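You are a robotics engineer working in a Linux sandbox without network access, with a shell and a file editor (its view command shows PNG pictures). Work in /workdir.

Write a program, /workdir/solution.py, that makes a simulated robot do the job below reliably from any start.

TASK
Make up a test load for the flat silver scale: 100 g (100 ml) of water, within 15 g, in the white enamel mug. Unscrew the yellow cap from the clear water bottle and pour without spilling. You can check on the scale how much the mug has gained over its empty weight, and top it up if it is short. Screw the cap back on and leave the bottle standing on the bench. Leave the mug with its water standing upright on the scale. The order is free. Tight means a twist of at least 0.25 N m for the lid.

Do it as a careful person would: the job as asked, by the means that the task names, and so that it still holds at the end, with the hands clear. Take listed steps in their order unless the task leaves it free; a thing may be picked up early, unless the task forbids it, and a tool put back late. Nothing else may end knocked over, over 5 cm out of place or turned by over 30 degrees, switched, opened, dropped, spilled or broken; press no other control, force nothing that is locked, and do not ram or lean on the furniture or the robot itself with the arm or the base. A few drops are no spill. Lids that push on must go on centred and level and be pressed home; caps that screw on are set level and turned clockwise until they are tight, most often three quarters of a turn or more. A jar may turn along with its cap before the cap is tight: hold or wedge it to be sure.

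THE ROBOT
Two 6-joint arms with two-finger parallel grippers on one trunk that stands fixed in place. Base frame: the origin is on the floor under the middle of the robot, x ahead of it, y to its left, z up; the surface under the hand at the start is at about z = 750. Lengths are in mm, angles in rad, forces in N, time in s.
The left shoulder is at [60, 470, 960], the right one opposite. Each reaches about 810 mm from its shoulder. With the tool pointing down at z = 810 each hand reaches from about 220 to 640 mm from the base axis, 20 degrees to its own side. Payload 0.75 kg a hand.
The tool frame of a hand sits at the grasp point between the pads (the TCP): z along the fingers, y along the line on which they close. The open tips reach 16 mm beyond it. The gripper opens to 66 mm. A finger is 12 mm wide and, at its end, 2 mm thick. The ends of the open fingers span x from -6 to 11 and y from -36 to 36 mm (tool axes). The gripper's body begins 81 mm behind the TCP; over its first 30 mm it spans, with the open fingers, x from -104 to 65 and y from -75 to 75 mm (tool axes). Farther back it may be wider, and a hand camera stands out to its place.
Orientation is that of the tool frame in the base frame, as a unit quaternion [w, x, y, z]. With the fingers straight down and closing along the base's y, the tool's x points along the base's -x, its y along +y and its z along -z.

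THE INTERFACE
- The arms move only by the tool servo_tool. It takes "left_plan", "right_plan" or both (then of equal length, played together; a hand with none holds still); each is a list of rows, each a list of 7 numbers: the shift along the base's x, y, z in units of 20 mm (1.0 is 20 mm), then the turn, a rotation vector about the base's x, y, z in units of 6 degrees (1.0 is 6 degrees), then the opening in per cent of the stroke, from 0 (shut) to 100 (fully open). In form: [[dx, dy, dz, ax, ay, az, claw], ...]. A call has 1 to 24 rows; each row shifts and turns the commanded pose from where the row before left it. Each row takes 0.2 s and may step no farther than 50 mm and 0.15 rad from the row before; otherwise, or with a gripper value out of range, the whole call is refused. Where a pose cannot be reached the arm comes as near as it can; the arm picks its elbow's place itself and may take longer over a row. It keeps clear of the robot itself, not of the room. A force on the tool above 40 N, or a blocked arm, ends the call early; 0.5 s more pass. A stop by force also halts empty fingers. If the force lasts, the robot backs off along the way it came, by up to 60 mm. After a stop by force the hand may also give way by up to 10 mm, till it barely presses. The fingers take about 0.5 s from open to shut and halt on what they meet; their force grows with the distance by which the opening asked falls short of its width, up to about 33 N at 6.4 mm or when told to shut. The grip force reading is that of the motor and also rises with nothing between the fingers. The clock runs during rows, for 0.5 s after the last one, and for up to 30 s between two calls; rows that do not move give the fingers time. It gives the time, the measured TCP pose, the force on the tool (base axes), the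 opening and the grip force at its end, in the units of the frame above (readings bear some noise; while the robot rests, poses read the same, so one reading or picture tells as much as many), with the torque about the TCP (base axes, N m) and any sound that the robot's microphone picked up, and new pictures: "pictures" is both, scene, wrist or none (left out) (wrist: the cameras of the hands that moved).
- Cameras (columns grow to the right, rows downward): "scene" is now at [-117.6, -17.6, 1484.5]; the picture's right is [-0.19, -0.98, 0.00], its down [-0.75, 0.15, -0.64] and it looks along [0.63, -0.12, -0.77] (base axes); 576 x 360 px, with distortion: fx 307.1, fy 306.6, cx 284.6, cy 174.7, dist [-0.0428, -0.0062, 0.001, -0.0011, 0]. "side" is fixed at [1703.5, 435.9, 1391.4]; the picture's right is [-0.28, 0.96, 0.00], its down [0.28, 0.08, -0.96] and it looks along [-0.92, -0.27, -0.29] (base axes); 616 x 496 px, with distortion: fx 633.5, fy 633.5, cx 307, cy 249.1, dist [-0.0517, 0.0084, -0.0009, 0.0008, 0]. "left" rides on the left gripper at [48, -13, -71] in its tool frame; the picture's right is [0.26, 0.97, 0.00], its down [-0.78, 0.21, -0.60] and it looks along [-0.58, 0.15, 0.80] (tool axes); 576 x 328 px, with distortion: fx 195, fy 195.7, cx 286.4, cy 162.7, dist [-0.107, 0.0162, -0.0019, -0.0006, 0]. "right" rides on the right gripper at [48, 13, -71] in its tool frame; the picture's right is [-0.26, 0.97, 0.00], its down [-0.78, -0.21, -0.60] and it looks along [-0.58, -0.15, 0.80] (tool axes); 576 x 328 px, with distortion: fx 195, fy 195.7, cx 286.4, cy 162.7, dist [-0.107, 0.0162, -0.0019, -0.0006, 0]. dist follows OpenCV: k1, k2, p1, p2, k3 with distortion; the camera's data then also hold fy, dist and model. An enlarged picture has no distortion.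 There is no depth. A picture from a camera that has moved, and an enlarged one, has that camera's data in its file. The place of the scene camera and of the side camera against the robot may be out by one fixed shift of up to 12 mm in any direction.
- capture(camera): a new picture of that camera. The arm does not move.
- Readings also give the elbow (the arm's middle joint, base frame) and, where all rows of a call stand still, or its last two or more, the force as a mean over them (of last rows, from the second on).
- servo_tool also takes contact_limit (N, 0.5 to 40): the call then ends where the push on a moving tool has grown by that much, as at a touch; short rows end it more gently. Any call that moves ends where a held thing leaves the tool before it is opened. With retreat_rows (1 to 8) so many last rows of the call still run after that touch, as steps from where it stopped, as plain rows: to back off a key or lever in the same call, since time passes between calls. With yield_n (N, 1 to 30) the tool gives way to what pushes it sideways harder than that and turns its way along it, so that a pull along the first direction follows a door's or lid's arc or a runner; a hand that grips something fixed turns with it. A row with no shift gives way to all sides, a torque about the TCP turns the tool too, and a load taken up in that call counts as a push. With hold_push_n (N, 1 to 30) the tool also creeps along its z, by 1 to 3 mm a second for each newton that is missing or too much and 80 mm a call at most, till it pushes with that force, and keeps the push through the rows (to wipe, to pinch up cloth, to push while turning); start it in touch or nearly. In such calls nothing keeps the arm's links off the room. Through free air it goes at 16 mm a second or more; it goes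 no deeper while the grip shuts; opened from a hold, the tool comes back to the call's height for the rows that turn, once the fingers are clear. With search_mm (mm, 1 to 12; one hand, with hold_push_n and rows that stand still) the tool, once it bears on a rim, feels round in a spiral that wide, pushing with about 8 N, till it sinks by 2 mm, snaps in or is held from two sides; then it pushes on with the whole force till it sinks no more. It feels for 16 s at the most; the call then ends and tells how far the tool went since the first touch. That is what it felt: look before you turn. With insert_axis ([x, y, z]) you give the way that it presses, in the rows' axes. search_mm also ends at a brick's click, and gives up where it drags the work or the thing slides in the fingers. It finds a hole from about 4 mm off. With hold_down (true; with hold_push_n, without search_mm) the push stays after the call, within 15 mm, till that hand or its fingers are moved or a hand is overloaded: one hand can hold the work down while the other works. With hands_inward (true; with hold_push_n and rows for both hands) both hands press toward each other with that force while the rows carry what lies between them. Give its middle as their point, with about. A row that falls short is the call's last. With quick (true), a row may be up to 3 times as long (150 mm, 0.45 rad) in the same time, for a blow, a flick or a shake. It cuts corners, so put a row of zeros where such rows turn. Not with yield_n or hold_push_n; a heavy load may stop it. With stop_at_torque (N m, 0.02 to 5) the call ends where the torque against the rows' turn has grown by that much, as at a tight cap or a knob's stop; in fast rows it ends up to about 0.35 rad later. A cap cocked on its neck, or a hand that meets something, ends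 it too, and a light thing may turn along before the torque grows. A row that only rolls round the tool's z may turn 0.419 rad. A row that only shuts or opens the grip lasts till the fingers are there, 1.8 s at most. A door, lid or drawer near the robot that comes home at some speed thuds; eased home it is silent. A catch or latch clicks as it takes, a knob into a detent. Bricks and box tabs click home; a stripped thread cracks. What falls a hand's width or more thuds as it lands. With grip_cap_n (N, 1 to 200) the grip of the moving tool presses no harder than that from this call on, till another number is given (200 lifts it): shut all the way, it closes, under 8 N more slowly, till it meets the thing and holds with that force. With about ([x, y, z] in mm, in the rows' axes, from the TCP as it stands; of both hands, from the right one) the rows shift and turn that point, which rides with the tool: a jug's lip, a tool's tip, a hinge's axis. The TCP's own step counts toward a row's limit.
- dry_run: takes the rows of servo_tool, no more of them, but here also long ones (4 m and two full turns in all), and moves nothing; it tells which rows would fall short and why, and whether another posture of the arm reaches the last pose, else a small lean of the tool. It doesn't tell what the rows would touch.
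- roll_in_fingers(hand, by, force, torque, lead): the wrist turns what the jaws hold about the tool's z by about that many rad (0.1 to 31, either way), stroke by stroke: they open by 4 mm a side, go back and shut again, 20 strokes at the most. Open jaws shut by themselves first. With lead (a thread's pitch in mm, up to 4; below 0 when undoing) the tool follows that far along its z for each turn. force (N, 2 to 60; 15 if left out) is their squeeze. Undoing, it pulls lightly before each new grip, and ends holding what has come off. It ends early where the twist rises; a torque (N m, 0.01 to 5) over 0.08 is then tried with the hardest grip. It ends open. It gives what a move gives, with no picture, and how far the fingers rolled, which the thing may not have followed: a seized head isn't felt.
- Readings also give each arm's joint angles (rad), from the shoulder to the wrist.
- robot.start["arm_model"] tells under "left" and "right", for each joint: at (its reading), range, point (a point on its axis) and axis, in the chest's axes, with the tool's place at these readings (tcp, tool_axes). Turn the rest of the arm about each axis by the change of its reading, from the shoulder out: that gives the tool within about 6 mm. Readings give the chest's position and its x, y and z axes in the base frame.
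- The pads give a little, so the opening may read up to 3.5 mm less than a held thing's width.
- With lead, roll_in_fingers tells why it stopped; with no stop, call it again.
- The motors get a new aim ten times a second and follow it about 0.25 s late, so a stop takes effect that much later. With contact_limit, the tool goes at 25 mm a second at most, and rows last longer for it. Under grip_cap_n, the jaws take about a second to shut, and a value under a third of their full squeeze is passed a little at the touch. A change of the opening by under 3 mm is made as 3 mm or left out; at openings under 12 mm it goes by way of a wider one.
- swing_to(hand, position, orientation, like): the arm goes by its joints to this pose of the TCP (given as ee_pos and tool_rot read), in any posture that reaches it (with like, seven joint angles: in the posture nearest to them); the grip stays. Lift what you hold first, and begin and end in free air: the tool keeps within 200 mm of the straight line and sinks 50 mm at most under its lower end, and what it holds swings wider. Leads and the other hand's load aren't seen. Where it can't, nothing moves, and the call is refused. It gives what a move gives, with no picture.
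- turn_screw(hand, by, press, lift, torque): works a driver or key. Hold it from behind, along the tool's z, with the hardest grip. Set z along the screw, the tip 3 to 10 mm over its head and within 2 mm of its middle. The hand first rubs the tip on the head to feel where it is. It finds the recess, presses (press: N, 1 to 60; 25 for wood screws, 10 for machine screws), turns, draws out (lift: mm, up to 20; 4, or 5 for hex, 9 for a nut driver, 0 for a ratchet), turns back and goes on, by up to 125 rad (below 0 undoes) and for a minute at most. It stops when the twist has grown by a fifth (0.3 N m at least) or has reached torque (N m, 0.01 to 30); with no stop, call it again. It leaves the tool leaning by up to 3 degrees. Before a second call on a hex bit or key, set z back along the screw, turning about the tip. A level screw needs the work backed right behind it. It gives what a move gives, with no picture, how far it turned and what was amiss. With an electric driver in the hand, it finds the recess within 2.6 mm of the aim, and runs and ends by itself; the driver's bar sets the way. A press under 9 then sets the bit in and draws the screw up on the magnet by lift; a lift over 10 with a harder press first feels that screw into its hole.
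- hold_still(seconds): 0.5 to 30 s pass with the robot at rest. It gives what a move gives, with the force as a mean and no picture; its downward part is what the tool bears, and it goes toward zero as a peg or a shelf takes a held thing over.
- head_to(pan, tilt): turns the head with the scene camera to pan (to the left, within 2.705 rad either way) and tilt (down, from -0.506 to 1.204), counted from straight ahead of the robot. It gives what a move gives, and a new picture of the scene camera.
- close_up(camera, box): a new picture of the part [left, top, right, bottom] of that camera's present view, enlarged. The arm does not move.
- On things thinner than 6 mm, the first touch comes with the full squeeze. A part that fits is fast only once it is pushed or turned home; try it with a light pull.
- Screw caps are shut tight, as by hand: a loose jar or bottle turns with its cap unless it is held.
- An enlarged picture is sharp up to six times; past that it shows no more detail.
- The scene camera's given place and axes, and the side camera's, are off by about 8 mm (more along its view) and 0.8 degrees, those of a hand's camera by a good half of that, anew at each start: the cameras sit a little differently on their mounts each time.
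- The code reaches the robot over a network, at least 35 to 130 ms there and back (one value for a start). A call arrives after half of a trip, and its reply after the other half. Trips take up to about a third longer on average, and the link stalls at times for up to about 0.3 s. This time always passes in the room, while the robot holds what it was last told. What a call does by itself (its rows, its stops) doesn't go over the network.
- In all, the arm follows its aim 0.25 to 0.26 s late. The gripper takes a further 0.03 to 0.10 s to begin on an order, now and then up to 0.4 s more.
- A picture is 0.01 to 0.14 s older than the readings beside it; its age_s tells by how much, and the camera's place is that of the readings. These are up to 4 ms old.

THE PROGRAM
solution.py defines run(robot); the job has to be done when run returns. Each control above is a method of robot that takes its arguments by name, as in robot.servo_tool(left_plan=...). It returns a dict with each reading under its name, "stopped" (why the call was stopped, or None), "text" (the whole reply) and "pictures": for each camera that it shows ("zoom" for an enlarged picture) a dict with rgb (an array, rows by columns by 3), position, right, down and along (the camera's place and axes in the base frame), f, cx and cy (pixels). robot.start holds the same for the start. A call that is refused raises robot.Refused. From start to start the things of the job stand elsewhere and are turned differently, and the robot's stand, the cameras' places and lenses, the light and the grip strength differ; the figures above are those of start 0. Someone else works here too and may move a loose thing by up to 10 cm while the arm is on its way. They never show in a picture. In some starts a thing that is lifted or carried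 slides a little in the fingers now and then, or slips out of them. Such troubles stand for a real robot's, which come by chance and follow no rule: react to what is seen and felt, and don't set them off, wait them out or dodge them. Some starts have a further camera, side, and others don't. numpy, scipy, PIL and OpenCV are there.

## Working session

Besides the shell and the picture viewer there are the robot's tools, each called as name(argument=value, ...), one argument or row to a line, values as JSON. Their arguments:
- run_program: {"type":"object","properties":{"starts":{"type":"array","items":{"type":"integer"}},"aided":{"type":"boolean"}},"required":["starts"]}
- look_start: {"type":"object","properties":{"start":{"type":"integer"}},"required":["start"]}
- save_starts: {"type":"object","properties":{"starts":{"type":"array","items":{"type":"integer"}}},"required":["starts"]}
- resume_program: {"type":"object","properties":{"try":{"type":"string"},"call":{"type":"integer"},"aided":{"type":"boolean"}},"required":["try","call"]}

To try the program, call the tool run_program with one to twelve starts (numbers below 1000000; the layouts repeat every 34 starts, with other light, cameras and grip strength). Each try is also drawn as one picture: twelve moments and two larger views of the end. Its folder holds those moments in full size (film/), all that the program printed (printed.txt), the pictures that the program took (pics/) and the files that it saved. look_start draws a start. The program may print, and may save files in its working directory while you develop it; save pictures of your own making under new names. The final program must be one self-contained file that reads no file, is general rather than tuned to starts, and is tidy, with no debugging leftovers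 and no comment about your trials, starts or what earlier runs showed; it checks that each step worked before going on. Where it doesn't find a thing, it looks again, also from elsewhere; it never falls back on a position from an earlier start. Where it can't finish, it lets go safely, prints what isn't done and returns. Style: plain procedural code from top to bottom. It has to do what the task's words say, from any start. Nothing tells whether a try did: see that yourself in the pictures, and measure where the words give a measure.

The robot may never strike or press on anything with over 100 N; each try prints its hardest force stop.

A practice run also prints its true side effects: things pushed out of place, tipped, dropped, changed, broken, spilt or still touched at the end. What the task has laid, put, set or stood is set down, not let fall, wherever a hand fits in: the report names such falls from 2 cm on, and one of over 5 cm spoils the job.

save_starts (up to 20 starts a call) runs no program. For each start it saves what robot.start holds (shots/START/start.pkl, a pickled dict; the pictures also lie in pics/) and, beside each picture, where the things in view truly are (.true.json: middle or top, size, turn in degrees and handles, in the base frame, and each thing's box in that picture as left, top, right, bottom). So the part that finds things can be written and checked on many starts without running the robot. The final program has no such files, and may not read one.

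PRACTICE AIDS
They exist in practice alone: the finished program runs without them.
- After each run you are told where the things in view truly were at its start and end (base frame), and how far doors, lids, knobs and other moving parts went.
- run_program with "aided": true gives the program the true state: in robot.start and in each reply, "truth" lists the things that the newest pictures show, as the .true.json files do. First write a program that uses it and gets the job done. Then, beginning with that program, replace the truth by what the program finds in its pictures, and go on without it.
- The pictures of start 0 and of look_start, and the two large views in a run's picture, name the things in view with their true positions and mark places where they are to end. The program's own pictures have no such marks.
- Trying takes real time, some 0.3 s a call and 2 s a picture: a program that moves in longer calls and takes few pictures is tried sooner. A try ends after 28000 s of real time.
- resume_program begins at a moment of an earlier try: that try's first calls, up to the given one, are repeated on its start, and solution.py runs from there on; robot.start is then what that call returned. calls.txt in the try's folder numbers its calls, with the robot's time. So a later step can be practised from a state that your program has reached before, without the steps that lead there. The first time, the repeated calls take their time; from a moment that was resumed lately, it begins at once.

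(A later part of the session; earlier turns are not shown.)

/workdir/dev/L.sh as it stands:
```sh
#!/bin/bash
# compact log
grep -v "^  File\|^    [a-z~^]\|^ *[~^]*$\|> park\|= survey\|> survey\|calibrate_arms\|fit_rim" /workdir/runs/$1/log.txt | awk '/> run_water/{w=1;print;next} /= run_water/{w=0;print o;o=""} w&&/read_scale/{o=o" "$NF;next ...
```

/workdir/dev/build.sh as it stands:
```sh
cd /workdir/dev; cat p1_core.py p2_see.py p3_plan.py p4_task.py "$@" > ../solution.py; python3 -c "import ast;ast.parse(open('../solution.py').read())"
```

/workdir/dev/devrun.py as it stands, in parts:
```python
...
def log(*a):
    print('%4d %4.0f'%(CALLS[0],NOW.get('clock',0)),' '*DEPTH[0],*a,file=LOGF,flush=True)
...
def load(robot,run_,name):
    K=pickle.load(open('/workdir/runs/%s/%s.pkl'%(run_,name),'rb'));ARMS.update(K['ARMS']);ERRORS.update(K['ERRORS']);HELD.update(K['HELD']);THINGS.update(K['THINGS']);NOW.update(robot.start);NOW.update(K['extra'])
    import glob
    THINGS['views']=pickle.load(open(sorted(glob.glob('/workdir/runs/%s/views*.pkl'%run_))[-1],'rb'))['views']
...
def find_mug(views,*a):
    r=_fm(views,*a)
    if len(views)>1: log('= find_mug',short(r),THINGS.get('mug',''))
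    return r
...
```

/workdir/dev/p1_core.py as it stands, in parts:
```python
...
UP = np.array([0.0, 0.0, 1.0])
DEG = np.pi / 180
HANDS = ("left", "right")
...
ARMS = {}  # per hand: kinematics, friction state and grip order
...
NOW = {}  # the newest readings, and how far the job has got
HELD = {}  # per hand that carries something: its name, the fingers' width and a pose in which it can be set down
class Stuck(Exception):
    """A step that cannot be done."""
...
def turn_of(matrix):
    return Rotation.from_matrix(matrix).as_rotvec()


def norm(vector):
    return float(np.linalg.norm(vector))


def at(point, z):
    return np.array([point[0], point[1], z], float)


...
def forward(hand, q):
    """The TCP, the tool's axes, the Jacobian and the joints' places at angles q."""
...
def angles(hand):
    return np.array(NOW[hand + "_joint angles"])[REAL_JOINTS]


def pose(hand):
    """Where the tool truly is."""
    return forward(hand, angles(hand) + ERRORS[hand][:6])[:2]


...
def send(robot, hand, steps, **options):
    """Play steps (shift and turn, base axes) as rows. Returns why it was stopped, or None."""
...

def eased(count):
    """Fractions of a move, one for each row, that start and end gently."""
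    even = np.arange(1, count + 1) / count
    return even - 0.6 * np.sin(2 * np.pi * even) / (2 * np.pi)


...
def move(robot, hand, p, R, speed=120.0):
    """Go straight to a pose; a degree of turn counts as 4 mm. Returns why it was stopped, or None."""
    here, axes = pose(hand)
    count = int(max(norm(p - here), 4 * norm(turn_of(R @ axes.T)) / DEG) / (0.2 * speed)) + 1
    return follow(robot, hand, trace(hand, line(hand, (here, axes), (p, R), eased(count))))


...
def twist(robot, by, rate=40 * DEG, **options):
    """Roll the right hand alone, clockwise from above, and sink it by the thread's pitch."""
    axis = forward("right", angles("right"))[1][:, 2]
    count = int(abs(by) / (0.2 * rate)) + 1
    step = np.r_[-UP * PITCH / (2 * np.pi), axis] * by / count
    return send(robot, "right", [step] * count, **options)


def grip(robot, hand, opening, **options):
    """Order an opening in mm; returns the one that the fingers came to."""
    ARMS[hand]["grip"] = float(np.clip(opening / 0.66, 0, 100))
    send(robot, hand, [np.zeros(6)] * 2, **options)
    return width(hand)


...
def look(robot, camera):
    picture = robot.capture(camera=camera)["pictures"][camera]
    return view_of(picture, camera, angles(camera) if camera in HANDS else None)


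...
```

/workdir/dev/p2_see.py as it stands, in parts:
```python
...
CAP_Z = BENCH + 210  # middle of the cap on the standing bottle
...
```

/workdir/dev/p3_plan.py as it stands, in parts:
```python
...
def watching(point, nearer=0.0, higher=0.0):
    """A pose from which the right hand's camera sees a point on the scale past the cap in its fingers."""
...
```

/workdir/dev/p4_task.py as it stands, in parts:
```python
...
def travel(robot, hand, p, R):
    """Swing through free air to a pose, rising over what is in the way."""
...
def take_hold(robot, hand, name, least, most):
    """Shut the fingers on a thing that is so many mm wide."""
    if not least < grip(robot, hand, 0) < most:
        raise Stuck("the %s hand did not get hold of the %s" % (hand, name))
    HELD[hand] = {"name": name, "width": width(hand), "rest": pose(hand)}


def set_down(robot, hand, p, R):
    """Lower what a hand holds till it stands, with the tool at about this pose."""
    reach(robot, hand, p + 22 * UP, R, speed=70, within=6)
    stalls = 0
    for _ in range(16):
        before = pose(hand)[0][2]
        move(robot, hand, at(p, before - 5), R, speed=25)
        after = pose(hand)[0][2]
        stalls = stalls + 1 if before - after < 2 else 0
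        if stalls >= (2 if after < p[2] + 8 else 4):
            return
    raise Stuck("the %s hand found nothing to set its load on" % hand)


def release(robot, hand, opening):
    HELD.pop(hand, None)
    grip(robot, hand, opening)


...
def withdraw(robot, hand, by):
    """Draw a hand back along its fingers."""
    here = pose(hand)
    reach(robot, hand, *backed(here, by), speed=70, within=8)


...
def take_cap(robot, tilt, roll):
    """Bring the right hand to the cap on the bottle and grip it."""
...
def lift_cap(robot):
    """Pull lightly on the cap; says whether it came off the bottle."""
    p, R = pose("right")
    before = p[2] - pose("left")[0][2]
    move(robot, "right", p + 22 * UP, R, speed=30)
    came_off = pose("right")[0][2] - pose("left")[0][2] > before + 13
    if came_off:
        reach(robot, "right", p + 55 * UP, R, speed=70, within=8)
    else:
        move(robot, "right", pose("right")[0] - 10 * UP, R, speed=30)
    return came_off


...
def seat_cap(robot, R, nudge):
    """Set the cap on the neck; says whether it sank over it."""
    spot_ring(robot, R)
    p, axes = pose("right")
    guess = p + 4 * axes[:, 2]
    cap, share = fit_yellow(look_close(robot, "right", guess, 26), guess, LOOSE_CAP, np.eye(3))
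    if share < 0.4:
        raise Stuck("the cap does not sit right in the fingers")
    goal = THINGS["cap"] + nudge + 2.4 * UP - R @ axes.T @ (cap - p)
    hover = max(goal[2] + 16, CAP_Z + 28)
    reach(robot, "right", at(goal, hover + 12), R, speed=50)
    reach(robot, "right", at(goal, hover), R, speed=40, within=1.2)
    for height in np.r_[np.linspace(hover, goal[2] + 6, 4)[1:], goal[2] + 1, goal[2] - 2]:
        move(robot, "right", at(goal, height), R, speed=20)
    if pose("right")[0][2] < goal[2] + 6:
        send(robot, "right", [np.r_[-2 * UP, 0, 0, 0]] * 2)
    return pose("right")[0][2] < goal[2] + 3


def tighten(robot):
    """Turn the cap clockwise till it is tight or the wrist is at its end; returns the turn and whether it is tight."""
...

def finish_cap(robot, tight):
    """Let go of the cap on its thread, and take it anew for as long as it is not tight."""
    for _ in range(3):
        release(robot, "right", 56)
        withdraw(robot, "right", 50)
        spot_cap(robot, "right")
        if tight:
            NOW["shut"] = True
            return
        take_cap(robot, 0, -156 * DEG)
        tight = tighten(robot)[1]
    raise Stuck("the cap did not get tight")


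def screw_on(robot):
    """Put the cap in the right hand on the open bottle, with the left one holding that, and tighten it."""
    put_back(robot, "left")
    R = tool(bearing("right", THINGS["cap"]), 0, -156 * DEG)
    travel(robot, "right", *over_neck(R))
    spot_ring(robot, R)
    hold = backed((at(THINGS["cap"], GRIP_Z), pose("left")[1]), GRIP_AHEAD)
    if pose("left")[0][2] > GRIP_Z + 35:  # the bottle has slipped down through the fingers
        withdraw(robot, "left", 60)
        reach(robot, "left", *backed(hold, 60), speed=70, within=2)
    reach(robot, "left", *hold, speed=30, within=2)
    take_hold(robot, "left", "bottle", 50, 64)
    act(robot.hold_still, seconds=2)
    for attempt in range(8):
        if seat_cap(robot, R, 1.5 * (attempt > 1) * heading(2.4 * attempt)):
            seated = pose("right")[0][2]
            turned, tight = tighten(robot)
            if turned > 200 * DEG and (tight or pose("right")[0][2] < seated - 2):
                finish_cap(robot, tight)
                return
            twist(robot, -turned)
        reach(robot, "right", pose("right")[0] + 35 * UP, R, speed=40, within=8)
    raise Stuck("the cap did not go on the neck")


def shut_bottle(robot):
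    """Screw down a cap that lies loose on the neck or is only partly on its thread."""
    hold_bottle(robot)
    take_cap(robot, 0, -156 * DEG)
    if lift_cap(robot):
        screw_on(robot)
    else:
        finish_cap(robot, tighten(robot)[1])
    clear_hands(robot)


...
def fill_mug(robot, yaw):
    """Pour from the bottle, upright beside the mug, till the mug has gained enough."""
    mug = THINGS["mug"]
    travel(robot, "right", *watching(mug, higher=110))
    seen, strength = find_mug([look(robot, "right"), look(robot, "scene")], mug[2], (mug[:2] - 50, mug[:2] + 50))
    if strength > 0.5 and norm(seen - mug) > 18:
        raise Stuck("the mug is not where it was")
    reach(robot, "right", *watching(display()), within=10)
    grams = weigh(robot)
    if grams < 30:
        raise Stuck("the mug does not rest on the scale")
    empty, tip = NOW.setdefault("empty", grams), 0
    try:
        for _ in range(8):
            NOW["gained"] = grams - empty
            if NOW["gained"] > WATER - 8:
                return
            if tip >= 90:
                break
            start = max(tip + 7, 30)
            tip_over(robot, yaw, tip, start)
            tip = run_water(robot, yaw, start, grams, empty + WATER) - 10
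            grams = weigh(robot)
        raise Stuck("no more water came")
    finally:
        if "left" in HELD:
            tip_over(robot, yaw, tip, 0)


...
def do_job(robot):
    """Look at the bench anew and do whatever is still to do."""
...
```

```bash
cd /workdir/runs/028_start27; ls; sed -n '136,146p' calls.txt | cut -c1-420; grep -h "= twist -\|= lift_cap\|take_hold right cap" ../028*/log.txt ../027*/log.txt | sed 's/  */ /g' | cut -c1-120 | grep -B1 -A1 "twist" | grep -v "^--"
```

```text
arrange_41.pkl
calls.txt
check_362.pkl
clear_hands_0.pkl
clear_hands_351.pkl
fill_mug_171.pkl
film
film.png
hold_bottle_102.pkl
log.txt
move_bottle_70.pkl
move_mug_41.pkl
pics
pour_165.pkl
printed.txt
screw_on_275.pkl
solution.py
unscrew_122.pkl
views0041.pkl
136 182.2 s servo_tool
137 182.9 s servo_tool
138 184.6 s servo_tool
139 184.7 s capture
140 190.0 s servo_tool
141 193.8 s servo_tool
142 195.2 s servo_tool
143 196.1 s servo_tool
144 197.3 s servo_tool
145 197.3 s capture
146 198.7 s servo_tool
```

```bash
cd /workdir/runs; for f in 027*/log.txt 028*/log.txt; do echo -n "$f "; sed -n '/> unscrew/,/> pour/p' $f | grep "take_hold\|twist\|lift_cap" | sed 's/.*@//; s/  */ /g' | tr '\n' '|'; echo; done
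```

```text
027_start14/log.txt [ 304.2 -141.2 962.2] w30.2 F[-2. -2. 4.] T0.01|[ 304.9 -139.7 966. ] w29.9 F[3. 6. 9.] T-0.02|[ 305.7 -138.7 1021.7] w29.9 F[ 1. -0. -8.] T0.00|
027_start15/log.txt [320.2 -90.9 964.4] w30.1 F[-6. -8. -6.] T-0.06|[322.7 -89.6 969.4] w30.1 F[12. 17. 5.] T-0.02|[ 323.1 -88.7 1022.7] w30.1 F[-0. -2. -9.] T0.03|
027_start16/log.txt [ 309.7 -117.6 963.4] w30.4 F[-7. -7. 0.] T-0.01|[ 312.1 -115.4 967.1] w30.4 F[ 5. 7. 11.] T-0.04|[ 313. -114.3 1023.2] w30.4 F[ 2. 1. -8.] T0.05|
027_start19/log.txt [315.5 -97.6 962.6] w30.1 F[-2. -2. 4.] T-0.02|[315.8 -98.1 966.2] w30.1 F[-2. -3. 3.] T-0.04|[ 316.4 -96.5 1022.6] w30.1 F[ -3. -2. -10.] T0.00|
027_start20/log.txt [321.4 -93.9 964.3] w30.4 F[ -6. -13. -1.] T0.06|[323.1 -91.2 967.4] w30.4 F[4. 5. 4.] T-0.07|[ 323.2 -90.1 1022.6] w30.4 F[-2. -2. -9.] T0.03|
027_start23/log.txt [ 317.9 -112.3 962.9] w30.4 F[-2. -5. 2.] T-0.05|[ 318.5 -113.1 965.9] w30.4 F[ 8. 8. 12.] T-0.06|[ 319.9 -109.7 1019.8] w30.4 F[-0. -2. -9.] T-0.01|
028_start0/log.txt [316.4 -91.7 964.2] w30.0 F[-6. -9. -4.] T0.03|[317.1 -90.4 970.8] w30.0 F[12. 17. 6.] T-0.05|[ 318. -89.4 1024.8] w30.0 F[-1. -2. -9.] T0.02|
028_start18/log.txt [319. -93.8 964.5] w30.2 F[ -6. -10. -0.] T0.00|[321.1 -90.3 966. ] w30.2 F[11. 17. 10.] T-0.05|[ 321.6 -87.5 1027.1] w30.2 F[ -4. -7. -10.] T0.04|
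028_start24/log.txt [ 364.4 -104.5 963.9] w29.9 F[ -6. -10. -1.] T-0.13|[ 366.9 -101.9 966.7] w29.9 F[11. 14. 14.] T-0.08|[ 366.5 -100.9 1021.5] w29.9 F[ -7. -11. -11.] T0.08|
028_start25/log.txt [ 323. -104.6 962.6] w29.9 F[ -9. -15. 1.] T0.00|[ 325.8 -102.9 966.2] w29.9 F[4. 7. 8.] T-0.12|[ 326.3 -102.3 1022.9] w29.9 F[ -2. -4. -11.] T0.03|
028_start26/log.txt [324.8 -94.9 963.2] w29.9 F[-5. -6. 1.] T0.03|[325. -90.9 965.6] w29.9 F[ 8. 13. 9.] T-0.07|[ 326.6 -90.4 1023.1] w29.9 F[-2. -3. -7.] T-0.02|
028_start27/log.txt [317.5 -96.5 965.8] w30.0 F[-0. -1. -3.] T-0.07|[317.8 -94.7 975.7] w30.0 F[ 9. 14. 4.] T-0.03|[317.9 -95.9 982.3] w30.0 F[11. 20. 3.] T-0.05|[317. -97.4 963.7] w27.0 F[13. 20. 1.] T-0.03|[316.4 -99.7 968. ] w27.2 F[-4. -8. -9.] T-0.07|[ 318.4 -96.8 1020.8] w27.2 F[ -1. -4. -10.] T0.00|
028_start28/log.txt [319.3 -96.5 963.1] w30.3 F[ -9. -14. -1.] T-0.02|[322.6 -96.5 966.7] w30.3 F[5. 5. 9.] T-0.11|[ 322.7 -95.5 1022.1] w30.3 F[ 1. 2. -9.] T0.01|
028_start29/log.txt [319.2 -96.2 963.4] w30.3 F[-2. -5. 1.] T-0.01|[320.7 -94.1 966.5] w30.3 F[ 8. 11. 10.] T-0.12|[ 321.6 -92.6 1023.3] w30.3 F[-2. -2. -7.] T0.05|
028_start30/log.txt [ 316.6 -101.8 962.8] w30.3 F[-4. -8. 2.] T-0.01|[ 319.6 -101.5 966.5] w30.3 F[ 7. 10. 12.] T-0.11|[ 318.7 -100.4 1023.3] w30.3 F[-1. 0. -9.] T0.00|
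028_start31/log.txt [318.6 -95.1 962.6] w30.1 F[-10. -14. 0.] T-0.03|[319.9 -93.9 965.7] w30.1 F[ 8. 10. 10.] T-0.07|[ 319.8 -93.4 1022.5] w30.1 F[ 1. -0. -8.] T0.00|
028_start32/log.txt [312. -93. 963.8] w30.0 F[ -9. -15. 1.] T-0.05|[314.6 -91.7 965.5] w30.0 F[ 6. 10. 9.] T-0.06|[ 314.8 -90.4 1022.1] w30.0 F[ -1. -1. -10.] T0.02|
028_start33/log.txt [320.7 -93.6 963.5] w30.0 F[-7. -8. -0.] T-0.04|[324.5 -92.1 967.4] w30.0 F[ 7. 9. 10.] T-0.13|[ 324.5 -92.2 1022.9] w30.0 F[ 0. 1. -7.] T0.02|
```

```bash
cd /workdir/dev; cat > x1.py <<'EOF'

def tr(robot,tag):
    r=robot.capture(camera='scene');T={t['name']:t for t in r['truth']}
    log(tag,'L',pose('left')[0],'R',pose('right')[0],'q6 %.0f'%(angles('right')[5]/DEG),'F',np.array(NOW['right_wrist_force']).round(),np.array(NOW['left_wrist_force']).round(),'T',NOW['right_ft_torque'],*[(n[-6:],T[n]['centre'],T[n].get('yaw'),T[n].get('tilt')) for n in ('lid','water bottle') if n in T])
def resume(robot):
    load(robot,'028_start27','unscrew_122')
    ARMS['right']['grip']=0.;ARMS['right']['lag']=np.zeros(6)
    tr(robot,'start')
    for k in range(8):
        twist(robot,-316*DEG/8);tr(robot,'twist%d'%k)
    for k in range(8):
        send(robot,'right',[np.r_[4*UP,0,0,0]]);tr(robot,'up%d'%k)
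EOF
sh build.sh devrun.py x1.py
```

```text
(no output)
```

resume_program(
  try="028_start27",
  call=139,
  aided=true,
)

```text
start 27: the program ran to its end; ended at 204 s after 33 calls; force stops 0; side effects: bottle is still touched; bottle/cap is still touched; picture: runs/029_start27/film.png
truly, at the start (base frame, mm): water bottle middle [455.0, -187.0, 856.0], turned -169.0 degrees; enamel mug middle [596.0, 162.0, 790.0], turned -100.0 degrees; fruit scale pan top [498.0, 329.0, 768.0], turned -90.0 degrees; lid middle [455.0, -187.0, 960.0], turned -169.0 degrees; fruit scale tare button middle [394.0, 274.0, 769.0], slid to -0.0 (shut 0.0, open 2.0); fruit scale middle [480.0, 329.0, 759.0], turned -90.0 degrees
truly, at the end (base frame, mm): water bottle middle [319.0, -95.0, 865.0], turned -150.0 degrees; enamel mug middle [497.0, 316.0, 808.0], turned -94.0 degrees; fruit scale pan top [498.0, 329.0, 768.0], turned -90.0 degrees; lid middle [318.0, -96.0, 1005.0], turned 164.0 degrees; fruit scale tare button middle [394.0, 274.0, 769.0], slid to -0.0 (shut 0.0, open 2.0)
truly, parts that move: fruit scale tare button slides from 0 (shut) to 2 (open) mm: -0 at the start, -0 to -0 on the way, -0 at the end
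```

```bash
cat /workdir/runs/029_start27/log.txt | grep -v "TRUTH\|= twist" | sed 's/  */ /g' | cut -c1-230
```

```text
 1 185 start L [316.9 -88.4 851.4] R [317.5 -96.5 965.8] q6 158 F [ 0. 0. -2.] [-0. -1. -0.] T [0.23, -0.4, -0.03] ('lid', [317.0, -94.0, 962.0], -149.0, 0) ('bottle', [318.0, -93.0, 858.0], -149.0, 0)
 3 186 twist0 L [314.6 -89.4 851.8] R [317.7 -98. 966.5] q6 118 F [-5. -6. -6.] [-1. -1. -6.] T [0.3, -0.79, -0.08] ('lid', [317.0, -95.0, 963.0], -112.0, 1) ('bottle', [316.0, -95.0, 859.0], -150.0, 0)
 5 188 twist1 L [315.1 -90.5 857.4] R [317.4 -98.7 971.7] q6 77 F [-13. -16. -14.] [-1. 0. -3.] T [0.21, -0.51, -0.09] ('lid', [315.0, -97.0, 969.0], -73.0, 0) ('bottle', [315.0, -96.0, 864.0], -150.0, 1)
 7 190 twist2 L [315.1 -90.5 857.8] R [ 318.7 -101.3 973.4] q6 37 F [-12. -16. -12.] [ 0. 0. -3.] T [0.12, -0.48, -0.1] ('lid', [315.0, -101.0, 970.0], -34.0, 3) ('bottle', [316.0, -96.0, 866.0], -150.0, 3)
 9 191 twist3 L [315.7 -90.6 859.1] R [ 320. -102.3 975.7] q6 -3 F [-10. -16. -10.] [ 0. -0. -2.] T [-0.47, -0.56, -0.05] ('lid', [318.0, -104.0, 971.0], 5.0, 4) ('bottle', [317.0, -96.0, 866.0], -150.0, 4)
 11 193 twist4 L [317.1 -90. 859.1] R [ 320.6 -101.3 975.7] q6 -43 F [-10. -15. -10.] [ 0. -0. -3.] T [-0.07, -1.0, -0.11] ('lid', [320.0, -103.0, 972.0], 44.0, 4) ('bottle', [318.0, -96.0, 866.0], -150.0, 4)
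 13 194 twist5 L [316.3 -90.4 859.2] R [319.4 -99.5 977.6] q6 -83 F [ -8. -12. -8.] [ 0. -1. -3.] T [0.2, -0.64, -0.12] ('lid', [320.0, -101.0, 973.0], 84.0, 3) ('bottle', [318.0, -96.0, 867.0], -150.0, 3)
 15 196 twist6 L [318.3 -89.5 858.8] R [317.8 -99.3 980.9] q6 -123 F [-13. -17. -7.] [ 0. -0. -5.] T [0.23, -0.32, -0.11] ('lid', [319.0, -99.0, 976.0], 124.0, 4) ('bottle', [319.0, -95.0, 867.0], -150.0, 2)
 17 198 twist7 L [318.3 -89.5 858.8] R [318.1 -98.8 984. ] q6 -162 F [ -9. -12. -4.] [ 1. 1. -4.] T [0.19, -0.05, -0.06] ('lid', [319.0, -97.0, 979.0], 163.0, 10) ('bottle', [319.0, -95.0, 866.0], -150.0, 1)
 19 198 up0 L [318.3 -89.5 858.8] R [318.1 -98.9 985.2] q6 -162 F [-11. -15. -6.] [ 0. 0. -2.] T [0.23, -0.35, -0.11] ('lid', [319.0, -97.0, 980.0], 164.0, 10) ('bottle', [319.0, -95.0, 866.0], -150.0, 1)
 21 199 up1 L [318.3 -89.5 858.8] R [317.3 -98.4 987.7] q6 -162 F [-10. -14. -8.] [-1. -1. -4.] T [0.26, -0.37, -0.06] ('lid', [318.0, -97.0, 983.0], 164.0, 10) ('bottle', [319.0, -95.0, 866.0], -150.0, 1)
 23 200 up2 L [318.1 -89. 858.1] R [317.5 -98.2 991.6] q6 -162 F [-11. -14. -8.] [ 0. -0. -4.] T [0.25, -0.33, -0.03] ('lid', [318.0, -96.0, 987.0], 164.0, 10) ('bottle', [319.0, -95.0, 866.0], -150.0, 1)
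 25 201 up3 L [318.1 -89. 857.9] R [317.4 -98.3 995.3] q6 -162 F [-10. -13. -9.] [-0. 0. -4.] T [0.26, -0.37, -0.02] ('lid', [318.0, -96.0, 990.0], 164.0, 10) ('bottle', [319.0, -95.0, 866.0], -150.0, 1)
 27 202 up4 L [318.1 -89. 857.9] R [317.5 -98.1 999.4] q6 -162 F [-10. -13. -8.] [ 1. 0. -4.] T [0.26, -0.33, -0.04] ('lid', [318.0, -96.0, 995.0], 164.0, 10) ('bottle', [319.0, -95.0, 865.0], -150.0, 1)
 29 202 up5 L [318.1 -89. 857.9] R [ 317.5 -98.1 1002.2] q6 -162 F [-10. -13. -9.] [-0. 1. -4.] T [0.23, -0.35, 0.01] ('lid', [318.0, -96.0, 997.0], 164.0, 10) ('bottle', [319.0, -95.0, 865.0], -150.0, 1)
 31 203 up6 L [318.1 -89. 857.9] R [ 318. -97.5 1007.2] q6 -162 F [-11. -13. -8.] [-0. 1. -4.] T [0.22, -0.32, -0.01] ('lid', [318.0, -96.0, 1002.0], 164.0, 10) ('bottle', [319.0, -95.0, 865.0], -150.0, 1)
 33 204 up7 L [318.1 -89. 857.9] R [ 317.9 -97.6 1009.9] q6 -162 F [-10. -12. -8.] [ 0. -1. -4.] T [0.23, -0.31, -0.03] ('lid', [318.0, -96.0, 1005.0], 164.0, 10) ('bottle', [319.0, -95.0, 865.0], -150.0, 1)
```

```bash
cd /workdir/dev
python3 - <<'EOF'
def sub(f,a,b):
    s=open(f).read(); assert s.count(a)==1,(f,a,s.count(a)); open(f,'w').write(s.replace(a,b))
sub('p1_core.py','''def eased(count):''','''def relax(robot, hand):
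    """Take back the lead that the joints have over their friction, so that the hand does not creep."""
    (p, R), (led_p, led_R) = [forward(hand, angles(hand) + lag)[:2] for lag in (0, ARMS[hand]["lag"])]
    ARMS[hand]["lag"] = np.zeros(6)
    send(robot, hand, [np.r_[p - led_p, turn_of(R @ led_R.T)]])


def eased(count):''')
sub('p4_task.py','''    if not least < grip(robot, hand, 0) < most:''','''    relax(robot, hand)
    if not least < grip(robot, hand, 0) < most:''')
sub('p4_task.py','''        move(robot, "right", pose("right")[0] - 10 * UP, R, speed=30)''','''        move(robot, "right", at(p, CAP_Z + 6), R, speed=30)''')
sub('p4_task.py','''    if pose("right")[0][2] < goal[2] + 6:
        send(robot, "right", [np.r_[-2 * UP, 0, 0, 0]] * 2)
''','''        if pose("right")[0][2] > height + 7.5:
            return False
    send(robot, "right", [np.r_[-2 * UP, 0, 0, 0]] * 2)
''')
sub('p4_task.py','''    for _ in range(16):
        before = pose(hand)[0][2]
        move(robot, hand, at(p, before - 5), R, speed=25)
        after = pose(hand)[0][2]
        stalls = stalls + 1 if before - after < 2 else 0
''','''    for _ in range(22):
        before = pose(hand)[0][2]
        move(robot, hand, at(p, before - 4), R, speed=25)
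        after = pose(hand)[0][2]
        stalls = stalls + 1 if before - after < 1.5 else 0
''')
EOF
cat > x1.py <<'EOF'

def tr(robot,tag):
    r=robot.capture(camera='scene');T={t['name']:t for t in r['truth']}
    log(tag,'L',pose('left')[0],'R',pose('right')[0],'q6 %.0f'%(angles('right')[5]/DEG),'F',np.array(NOW['right_wrist_force']).round(),np.array(NOW['left_wrist_force']).round(),'T',NOW['right_ft_torque'],*[(n[-6:],T[n]['centre'],T[n].get('yaw'),T[n].get('tilt')) for n in ('lid','water bottle') if n in T])
def resume(robot):
    load(robot,'028_start27','clear_hands_351')
    tr(robot,'start')
    take_cap(robot,0,-156*DEG);tr(robot,'gripped')
    tighten(robot);tr(robot,'tight')
    for k in range(14):
        twist(robot,6*DEG);tr(robot,'twist%d'%k)
EOF
sh build.sh devrun.py x1.py
```

```text
(no output)
```

resume_program(
  try="028_start27",
  call=351,
  aided=true,
)

```text
start 27: the program ran to its end; ended at 421 s after 51 calls; force stops 1, the hardest at 40 N; side effects: bottle is still touched; bottle/cap is still touched; picture: runs/030_start27/film.png
truly, at the start (base frame, mm): water bottle middle [455.0, -187.0, 856.0], turned -169.0 degrees; enamel mug middle [596.0, 162.0, 790.0], turned -100.0 degrees; fruit scale pan top [498.0, 329.0, 768.0], turned -90.0 degrees; lid middle [455.0, -187.0, 960.0], turned -169.0 degrees; fruit scale tare button middle [394.0, 274.0, 769.0], slid to -0.0 (shut 0.0, open 2.0); fruit scale middle [480.0, 329.0, 759.0], turned -90.0 degrees
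truly, at the end (base frame, mm): water bottle middle [312.0, -95.0, 857.0], turned -153.0 degrees; enamel mug middle [497.0, 316.0, 808.0], turned -94.0 degrees; fruit scale pan top [498.0, 329.0, 768.0], turned -90.0 degrees; lid middle [309.0, -95.0, 961.0], turned 179.0 degrees; fruit scale tare button middle [394.0, 274.0, 769.0], slid to -0.0 (shut 0.0, open 2.0)
truly, parts that move: fruit scale tare button slides from 0 (shut) to 2 (open) mm: -0 at the start, -0 to -0 on the way, -0 at the end
```

```bash
cat /workdir/runs/030_start27/log.txt | grep -v "TRUTH\|= twist 0.10" | sed 's/  */ /g' | cut -c1-230
```

```text
 1 386 start L [313.5 -89.9 848.9] R [313.3 -91.8 998. ] q6 110 F [ -1. -2. -10.] [ 0. 2. -1.] T [0.43, -0.14, 0.0] ('lid', [311.0, -92.0, 961.0], 180.0, 2) ('bottle', [314.0, -94.0, 857.0], -152.0, 2)
 1 386 > take_cap 0 -2.72
 7 398 = fit_yellow right [310.5 -94.1 960. ] 0.98 [-2.8 -0.3 0. ]
 10 400 = fit_yellow right [310.5 -93.8 960. ] 0.85 [-0. 0.2 0. ]
 15 404 reach right [310.5 -93.8 964. ] calls 5 miss [-0.2 -0.5 -0.8] F [-4. -5. -8.]
 17 406 = take_hold right cap 26 35 -> None @[309.9 -94.5 963.2] w30.1 F[-4. -5. -0.] T-0.02
 19 406 gripped L [313.5 -89.9 848.9] R [309.9 -94.5 963.2] q6 -156 F [-4. -5. -0.] [ 0. 0. -0.] T [0.32, -0.34, -0.02] ('lid', [311.0, -93.0, 961.0], 180.0, 2) ('bottle', [314.0, -94.0, 857.0], -152.0, 2)
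 20 406 STOP stopped in row 3 (right hand): the torque grew by the amount asked; the commanded pose is now the measured one
 20 407 = twist 4.36 -> stopped in row 3 (right hand): the torque grew by the amount asked; the commanded pose is now the measured one @[309.8 -95. 963.2] w30.0 F[3. 6. 4.] T-0.50
 21 408 = twist 0.10 -> None @[310. -94.6 963.2] w30.0 F[ 0. -0. 0.] T0.52
 22 409 = twist 0.10 -> None @[309.9 -94.5 963.2] w30.0 F[-2. -6. -1.] T0.80
 22 409 = tighten -> (0.20 True) @[309.9 -94.5 963.2] w30.0 F[-2. -6. -1.] T0.80
 23 409 tight L [313.8 -89.8 848.9] R [309.9 -94.5 963.2] q6 -145 F [-2. -6. -1.] [ 1. 0. -0.] T [0.29, -0.04, 0.8] ('lid', [312.0, -93.0, 961.0], 179.0, 2) ('bottle', [314.0, -94.0, 857.0], -152.0, 2)
 24 410 = twist 0.10 -> None @[309.1 -94. 963.2] w30.2 F[6. 5. 4.] T0.74
 25 410 twist0 L [313.5 -89.9 848.9] R [309.1 -94. 963.2] q6 -138 F [6. 5. 4.] [1. 1. 0.] T [-0.26, 0.23, 0.74] ('lid', [311.0, -93.0, 961.0], 179.0, 2) ('bottle', [314.0, -94.0, 857.0], -152.0, 2)
 26 411 = twist 0.10 -> None @[309.1 -94. 963.2] w30.2 F[4. 5. 5.] T0.65
 27 411 twist1 L [313.5 -89.9 848.9] R [309.1 -94. 963.2] q6 -132 F [4. 5. 5.] [1. 0. 0.] T [-0.34, 0.17, 0.65] ('lid', [311.0, -93.0, 961.0], 179.0, 2) ('bottle', [314.0, -94.0, 857.0], -152.0, 2)
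 28 412 = twist 0.10 -> None @[308.1 -93.3 963.2] w30.1 F[1. 2. 2.] T0.58
 29 412 twist2 L [313.5 -89.9 848.9] R [308.1 -93.3 963.2] q6 -126 F [1. 2. 2.] [1. 0. 0.] T [0.03, 0.04, 0.58] ('lid', [311.0, -93.0, 961.0], 179.0, 2) ('bottle', [314.0, -94.0, 857.0], -152.0, 2)
 30 412 = twist 0.10 -> None @[307.8 -93.1 963.2] w30.0 F[0. 0. 2.] T0.79
 31 412 twist3 L [313.5 -89.9 848.9] R [307.8 -93.1 963.2] q6 -120 F [0. 0. 2.] [ 1. 1. -1.] T [-0.16, 0.1, 0.79] ('lid', [311.0, -93.0, 961.0], 179.0, 2) ('bottle', [314.0, -94.0, 857.0], -152.0, 2)
 32 413 = twist 0.10 -> None @[308.4 -93.5 963.2] w30.2 F[-2. -6. -0.] T0.81
 33 413 twist4 L [313.6 -90.4 849.5] R [308.4 -93.5 963.2] q6 -114 F [-2. -6. -0.] [1. 1. 0.] T [0.43, -0.11, 0.81] ('lid', [310.0, -93.0, 961.0], 179.0, 2) ('bottle', [313.0, -94.0, 857.0], -152.0, 2)
 34 414 = twist 0.10 -> None @[307.6 -93.4 963.2] w30.4 F[-5. -8. -0.] T0.66
 35 414 twist5 L [313. -90.6 849.5] R [307.6 -93.4 963.2] q6 -108 F [-5. -8. -0.] [ 0. 0. -1.] T [0.49, -0.09, 0.66] ('lid', [310.0, -94.0, 961.0], 179.0, 2) ('bottle', [313.0, -94.0, 857.0], -153.0, 2)
 36 415 = twist 0.10 -> None @[307.6 -93.4 962.3] w30.1 F[-2. -1. -0.] T0.57
 37 415 twist6 L [313. -90.6 849.5] R [307.6 -93.4 962.3] q6 -102 F [-2. -1. -0.] [ 1. -0. -0.] T [0.02, -0.12, 0.57] ('lid', [310.0, -94.0, 961.0], 179.0, 2) ('bottle', [313.0, -95.0, 857.0], -153.0, 2)
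 38 416 = twist 0.10 -> None @[307.5 -93.3 962.3] w30.0 F[-3. -5. -1.] T0.73
 39 416 twist7 L [313. -90.6 849.5] R [307.5 -93.3 962.3] q6 -96 F [-3. -5. -1.] [ 1. 0. -0.] T [0.39, -0.05, 0.73] ('lid', [310.0, -94.0, 961.0], 179.0, 2) ('bottle', [312.0, -95.0, 857.0], -153.0, 2)
 40 416 = twist 0.10 -> None @[307.9 -93.5 962.3] w30.1 F[-3. -5. 0.] T0.83
 41 416 twist8 L [312.7 -90.7 849.5] R [307.9 -93.5 962.3] q6 -90 F [-3. -5. 0.] [ 1. -0. 0.] T [0.35, -0.15, 0.83] ('lid', [309.0, -94.0, 961.0], 179.0, 2) ('bottle', [312.0, -95.0, 857.0], -153.0, 2)
 42 417 = twist 0.10 -> None @[307.9 -93.5 962.3] w30.4 F[-2. -4. 0.] T0.73
 43 417 twist9 L [312.7 -90.7 849.5] R [307.9 -93.5 962.3] q6 -84 F [-2. -4. 0.] [ 0. 0. -0.] T [0.16, -0.02, 0.73] ('lid', [309.0, -94.0, 961.0], 179.0, 2) ('bottle', [312.0, -95.0, 857.0], -153.0, 2)
 44 418 = twist 0.10 -> None @[308. -93.5 962.3] w30.2 F[-3. -5. 0.] T0.62
 45 418 twist10 L [312.7 -90.7 849.5] R [308. -93.5 962.3] q6 -77 F [-3. -5. 0.] [ 1. 1. -1.] T [0.1, -0.05, 0.62] ('lid', [309.0, -94.0, 961.0], 179.0, 2) ('bottle', [312.0, -95.0, 857.0], -153.0, 2)
 46 419 = twist 0.10 -> None @[307.3 -93.2 962.9] w30.0 F[ -8. -14. -2.] T0.69
 47 419 twist11 L [311.5 -91.2 849.5] R [307.3 -93.2 962.9] q6 -71 F [ -8. -14. -2.] [-0. -0. 0.] T [0.36, -0.29, 0.69] ('lid', [309.0, -95.0, 961.0], 179.0, 2) ('bottle', [312.0, -95.0, 857.0], -153.0, 2)
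 48 420 = twist 0.10 -> None @[308.1 -93.4 963. ] w30.1 F[1. 1. 2.] T0.88
 49 420 twist12 L [311.5 -91.2 849.5] R [308.1 -93.4 963. ] q6 -66 F [1. 1. 2.] [0. 0. 0.] T [-0.15, 0.19, 0.88] ('lid', [309.0, -95.0, 961.0], 179.0, 2) ('bottle', [312.0, -95.0, 857.0], -153.0, 2)
 50 420 = twist 0.10 -> None @[308.2 -93.5 963. ] w30.4 F[-3. -4. -0.] T0.77
 51 420 twist13 L [311.5 -91.2 849.5] R [308.2 -93.5 963. ] q6 -59 F [-3. -4. -0.] [0. 1. 1.] T [0.19, -0.08, 0.77] ('lid', [309.0, -95.0, 961.0], 179.0, 2) ('bottle', [312.0, -95.0, 857.0], -153.0, 2)
```

```bash
cd /workdir/runs; for f in 02[1278]*/log.txt; do echo -n "${f%/*} "; sed -n '/> fill_mug/,/weigh/p' $f | grep "find_mug" | sed 's/.*find_mug//; s/  */ /g' | tr '\n' '|'; grep -o "mug \[[^]]*\]" $f | tail -1; done; grep -h "TRUTH" 02[1278]*/log.txt | grep -c scale; for f in 02[1278]*/log.txt; do echo -n "$(grep TRUTH $f | grep -c 'scale \[') "; done
```

```text
021_start10 mug [328 -74 790]
021_start11  ([496.2 205.7 846. ] 0.75) [495.2 203.2 846. ]|mug [483 203 809]
021_start17  ([530.8 202.3 846. ] 1.01) [531.3 201.3 846. ]|mug [544 205 808]
021_start22 mug [508 144 790]
021_start3  ([605.3 202.8 846. ] 0.92) [607.3 200.3 846. ]|mug [581 198 808]
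021_start4  ([415.9 68.9 846. ] 0.51) [416.4 73.9 846. ]|mug [400  68 808]
022_start1  ([455.5 204.4 846.3] 0.94) [454.5 203.4 846.3]|mug [457 212 809]
022_start10  ([517. 103.1 848.4] 0.98) [516. 108.1 848.4]|mug [504 107 808]
022_start12  ([458. 132.5 846. ] 0.62) [460. 133. 846.]|mug [462 117 808]
022_start13  ([323.3 241.5 848.1] 0.81) [326.8 246.5 848.1]|mug [336 260 808]
022_start2  ([494.5 253.4 847.9] 0.82) [495. 256.9 847.9]|mug [500 271 808]
022_start21  ([474.5 98.7 846.8] 0.54) [473.5 99.2 846.8]|mug [451  94 808]
022_start22  ([584.9 291.7 847.6] 0.44) [582.4 292.2 847.6]|mug [589 288 808]
022_start5  ([497.2 202.2 847.2] 0.75) [494.7 201.2 847.2]|mug [508 199 808]
022_start6  ([573.8 246.9 848.1] 0.96) [572.8 248.9 848.1]|mug [557 247 808]
022_start7  ([353.7 251.1 847.4] 0.90) [354.2 251.6 847.4]|mug [359 235 809]
022_start8  ([453.3 258.3 847.3] 0.76) [450.8 258.8 847.3]|mug [441 249 808]
022_start9  ([450.4 109.8 847.1] 0.97) [450.9 110.3 847.1]|mug [441 108 808]
027_start14  ([417.5 79.8 847.4] 0.51) [418. 80.3 847.4]|mug [403  86 808]
027_start15  ([393. 248.1 848. ] 1.09) [392. 250.1 848. ]|mug [408 253 808]
027_start16  ([455.2 60.9 847.5] 0.97) [454.2 59.9 847.5]|mug [445  57 808]
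027_start19  ([454.4 150. 846.1] 0.82) [453.4 150.5 846.1]|mug [462 149 808]
027_start20  ([576.8 238.6 847.7] 0.81) [575.8 240.6 847.7]|mug [589 235 808]
027_start23  ([450.5 255. 848.3] 0.68) [449.5 258.5 848.3]|mug [439 258 808]
028_start0  ([395.3 250.6 847. ] 1.01) [394.3 251.1 847. ]|mug [398 259 808]
028_start18  ([353. 310.4 847.1] 0.49) [350.5 303.4 847.1]|mug [361 293 808]
028_start24  ([357.3 196.4 846.6] 0.94) [357.8 196.9 846.6]|mug [340 198 808]
028_start25  ([402. 225.4 846.6] 0.83) [402.5 225.9 846.6]|mug [410 215 808]
028_start26  ([444.9 378. 847.1] 0.73) [446.9 380. 847.1]|mug [448 360 808]
028_start27  ([499.5 329.8 847.6] 0.65) [497. 330.3 847.6]|mug [498 315 808]
028_start28  ([448.2 168.9 846.3] 0.79) [445.7 164.9 846.3]|mug [454 159 808]
028_start29  ([459.3 212.4 845.1] 1.13) [459.8 209.9 845.1]|mug [441 213 808]
028_start30  ([443.3 255. 848.1] 0.64) [442.3 254. 848.1]|mug [458 246 808]
028_start31  ([372.1 297.4 846.5] 0.89) [372.6 297.9 846.5]|mug [370 286 808]
028_start32  ([459.4 318.8 847. ] 0.87) [459.9 322.3 847. ]|mug [459 320 809]
028_start33  ([439.9 255.8 845.9] 0.56) [438.9 253.3 845.9]|mug [423 251 808]
36
1 1 1 1 1 1 1 1 1 1 1 1 1 1 1 1 1 1 1 1 1 1 1 1 1 1 1 1 1 1 1 1 1 1 1 1 
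```

```bash
cd /workdir/dev; grep -h "= run_water" ../runs/02[278]*/log.txt | awk '{printf "%s ",$NF}'; echo
python3 - <<'EOF'
def sub(f,a,b):
    s=open(f).read(); assert s.count(a)==1,(f,a,s.count(a)); open(f,'w').write(s.replace(a,b))
s=open('p4_task.py').read()
a=s.index('def finish_cap(');b=s.index('def screw_on(')
s=s[:a]+'''def finish_cap(robot):
    """Take the cap on its thread in a fresh grip and turn it on, till it is tight in such a grip."""
    tight = False
    for _ in range(4):
        release(robot, "right", 56)
        withdraw(robot, "right", 50)
        if tight:
            NOW["shut"] = True
            return
        take_cap(robot, 0, -156 * DEG)
        tight = tighten(robot)[1]
    raise Stuck("the cap did not get tight")


'''+s[b:]
open('p4_task.py','w').write(s)
sub('p4_task.py','finish_cap(robot, tight)','finish_cap(robot)')
sub('p4_task.py','finish_cap(robot, tighten(robot)[1])','finish_cap(robot)')
sub('p4_task.py','''    travel(robot, "right", *watching(mug, higher=110))
    seen, strength = find_mug([look(robot, "right"), look(robot, "scene")], mug[2], (mug[:2] - 50, mug[:2] + 50))
    if strength > 0.5 and norm(seen - mug) > 18:
        raise Stuck("the mug is not where it was")
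''','''    for higher in (110, 170):
        travel(robot, "right", *watching(mug, higher=higher))
        seen = find_mug([look(robot, "right"), look(robot, "scene")], mug[2], (mug[:2] - 50, mug[:2] + 50))[0]
        if norm(seen - mug) < 18:
            break
    else:
        raise Stuck("the mug is not where it was")
''')
EOF
cat > x1.py <<'EOF'

def resume(robot):
    load(robot,'022_start22','clear_hands_289');HELD.clear();NOW['slid']=np.zeros(3)
    for h in HANDS: ARMS[h]['grip']=100.;ARMS[h]['lag']=np.zeros(6)
    log(NOW['shut'],NOW['gained'])
    do_job(robot)
EOF
sh build.sh devrun.py x1.py
```

```text
83.45 82.83 83.21 82.50 83.53 83.44 83.68 83.88 83.35 84.29 83.59 82.08 83.18 83.69 83.91 83.75 83.59 83.46 83.51 83.15 83.97 83.57 83.94 83.57 83.78 83.74 83.43 83.70 83.59 83.33 
```

resume_program(
  try="022_start22",
  call=298,
  aided=true,
)

```text
start 22: the program ran to its end; ended at 527 s after 149 calls; force stops 0; side effects: none; picture: runs/031_start22/film.png
truly, at the start (base frame, mm): water bottle middle [511.0, -20.0, 856.0], turned 61.0 degrees; enamel mug middle [559.0, 126.0, 790.0], turned -40.0 degrees; fruit scale pan top [577.0, 300.0, 768.0], turned -90.0 degrees; fitted sleeve middle [494.0, -705.0, 782.0], its own corners [[438.0, -692.0, 783.0], [444.0, -738.0, 773.0], [549.0, -736.0, 775.0], [545.0, -671.0, 792.0]], 100% lying open; large sleeved mango middle [494.0, -705.0, 782.0], turned 6.0 degrees; lid middle [511.0, -20.0, 960.0], turned 61.0 degrees; fruit scale tare button middle [473.0, 245.0, 769.0], slid to -0.0 (shut 0.0, open 2.0); small sleeved mango middle [686.0, -708.0, 777.0], turned -172.0 degrees; large green mango middle [671.0, -594.0, 781.0], turned 9.0 degrees; fitted sleeve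 middle [686.0, -709.0, 777.0], its own corners [[746.0, -723.0, 768.0], [742.0, -684.0, 779.0], [629.0, -699.0, 783.0], [635.0, -740.0, 774.0]], 90% lying open; fruit scale middle [559.0, 300.0, 759.0], turned -90.0 degrees; medium green mango middle [657.0, -491.0, 778.0], turned -12.0 degrees
truly, at the end (base frame, mm): water bottle middle [320.0, -100.0, 856.0], turned 84.0 degrees; enamel mug middle [589.0, 288.0, 808.0], turned -20.0 degrees; fruit scale pan top [577.0, 300.0, 768.0], turned -90.0 degrees; lid middle [320.0, -100.0, 960.0], turned 125.0 degrees; fruit scale tare button middle [473.0, 245.0, 769.0], slid to -0.0 (shut 0.0, open 2.0); fruit scale middle [559.0, 300.0, 759.0], turned -90.0 degrees
truly, parts that move: fruit scale tare button slides from 0 (shut) to 2 (open) mm: -0 at the start, -0 to -0 on the way, -0 at the end
```

```bash
cd /workdir/dev; ./L.sh 031_start22 200
```

```text
 0 0 TRUTH bottle [318 -100 856] y83 t0 | mug [589 288 808] y-20 t0 | lid [318 -100 963] y33 t0
 0 331 False 99
 0 331 > clear_hands 
 1 333 = release right 66 -> None @[319.6 -400.1 1067. ] w66.0 F[-0. 0. -0.] T-0.03
 4 335 = release left 66 -> None @[324.8 -98. 846.2] w66.0 F[-0. 0. 1.] T0.01
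 10 344 TRUTH scale [559 300 759] y-90 t0
 41 387 = find_cap .. -> ([324. -102. 960.] 5.47) 
 41 387 = find_scale .. -> ([568. 296. 768.] -0.03 3.47) 
 41 387 = find_mug ([574. 292. 828.] 0.27) 
 41 387 = find_mug ([584.5 292. 846. ] 0.83) 
 41 387 = find_handle .. [584.5 292. 846. ] -> 5.93 
 41 387 > shut_bottle 
 41 387 > hold_bottle 
 44 404 = fit_yellow left [323.1 -88.5 960. ] 0.46 [-0.9 13.5 0. ]
 47 407 = fit_yellow left [326.2 -98.8 960. ] 0.60 [0.2 2.7 0. ]
 49 408 = fit_yellow left [326.3 -99.2 960. ] 0.56 [-0.5 2.1 0. ]
 54 412 reach left [314.8 -49.7 850. ] calls 5 miss [0.5 -0.2 1.3] F [7. -9. -13.]
 58 417 = take_hold left bottle 50 64 -> None @[324.5 -96.8 848.9] w58.7 F[-5. 6. 3.] T0.05
 59 417 > take_cap 0 -2.72
 64 426 = fit_yellow right [325.4 -102.6 960. ] 1.00 [-1.4 -1.3 0. ]
 66 427 = fit_yellow right [325. -102.6 960. ] 1.00 [-0.4 0.1 0. ]
 72 432 reach right [325. -102.6 964. ] calls 6 miss [-0.1 1.5 -0.1] F [8. 11. -3.]
 74 435 = take_hold right cap 26 35 -> None @[326. -101.8 963.9] w29.9 F[4. 5. 1.] T-0.03
 77 437 = lift_cap -> True @[326.9 -99.8 1020.1] w29.9 F[-0. -2. -10.] T-0.06
 77 437 > screw_on 
 78 438 = release left 66 -> None @[324.9 -96.7 848.8] w66.0 F[-1. -0. -1.] T0.07
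 79 438 TRUTH lid [319 -96 1019] y33 t0
 80 440 > spot_ring [tilt0]
 82 441 TRUTH lid [278 -122 1001] y33 t0
 82 441 = fit_ring .. [325. -102.6 950. ] -> ([327.2 -101.5 950. ] 0.79) 
 87 445 = take_hold left bottle 50 64 -> None @[327.1 -96.6 850.3] w58.5 F[1. -2. -0.] T-0.17
 88 445 TRUTH bottle [320 -100 857] y84 t0
 89 447 > spot_ring [tilt0]
 91 448 TRUTH lid [281 -122 1000] y33 t0
 91 448 = fit_ring .. [327.2 -101.5 950. ] -> ([329.1 -101.4 950. ] 0.69) 
 92 448 = fit_yellow right [289.2 -123.9 1001.3] 0.83 [0.8 0.6 3.8]
 98 454 reach right [328.4 -102. 988. ] calls 5 miss [-0.2 0. 1.1] F [2. 2. 4.]
 104 460 = seat_cap [tilt0] [0. 0. 0.] -> True @[328.7 -101.5 964.5] w29.9 F[6. 10. 21.] T0.11
 106 467 = twist 4.36 -> None @[330.1 -102.8 960.5] w28.6 F[-0. -2. 15.] T0.23
 107 468 = twist 0.10 -> None @[330.1 -102.8 960.5] w28.6 F[-0. -3. 14.] T0.40
 108 468 = twist 0.10 -> None @[329.8 -102.6 960.5] w28.6 F[-0. -3. 14.] T0.51
 109 469 = twist 0.10 -> None @[329.8 -102.6 959.5] w28.6 F[-2. -5. 12.] T0.56
 109 469 = tighten -> (4.65 True) @[329.8 -102.6 959.5] w28.6 F[-2. -5. 12.] T0.56
 110 470 = release right 56 -> None @[328.9 -102.8 950.3] w56.5 F[1. -1. 5.] T0.06
 111 470 TRUTH lid [320 -100 960] y127 t0
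 112 472 > take_cap 0 -2.72
 118 484 = fit_yellow right [328.5 -102.8 960. ] 0.75 [-0.6 -1.3 0. ]
 120 485 = fit_yellow right [328.5 -102.4 960. ] 0.77 [-0. 0.3 0. ]
 124 489 = take_hold right cap 26 35 -> None @[327.5 -102.8 962.3] w29.9 F[6. 7. 5.] T0.02
 126 489 STOP stopped in row 3 (right hand): the torque grew by the amount asked; the commanded pose is now the measured one
 126 490 = twist 4.36 -> stopped in row 3 (right hand): the torque grew by the amount asked; the commanded pose is now the measured one @[326.8 -102.5 962.3] w29.9 F[-2. -2. -0.] T-0.51
 127 491 = twist 0.10 -> None @[326.7 -102.4 962.3] w29.9 F[2. -1. 1.] T0.56
 127 491 = tighten -> (0.12 True) @[326.7 -102.4 962.3] w29.9 F[2. -1. 1.] T0.56
 128 492 = release right 56 -> None @[327.2 -102.7 962.3] w55.9 F[1. 2. 0.] T0.02
 130 494 > clear_hands 
 131 495 = release right 66 -> None @[328.6 -103.1 1009.1] w66.0 F[-3. -2. -8.] T-0.04
 137 505 = release left 66 -> None @[325.7 -97.4 850.1] w66.0 F[-3. 4. 2.] T0.08
 141 513 > arrange 
 141 513 = plan_stand -> [328.5 -102.4 960. ] 
 141 513 > check 
 143 516 = fit_yellow right [328.1 -101. 960. ] 0.77 [-0.4 1.4 0. ]
 146 521 = read_scale -> 239 
 148 523 = read_scale -> 239 
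 148 523 = weigh -> 239 
```

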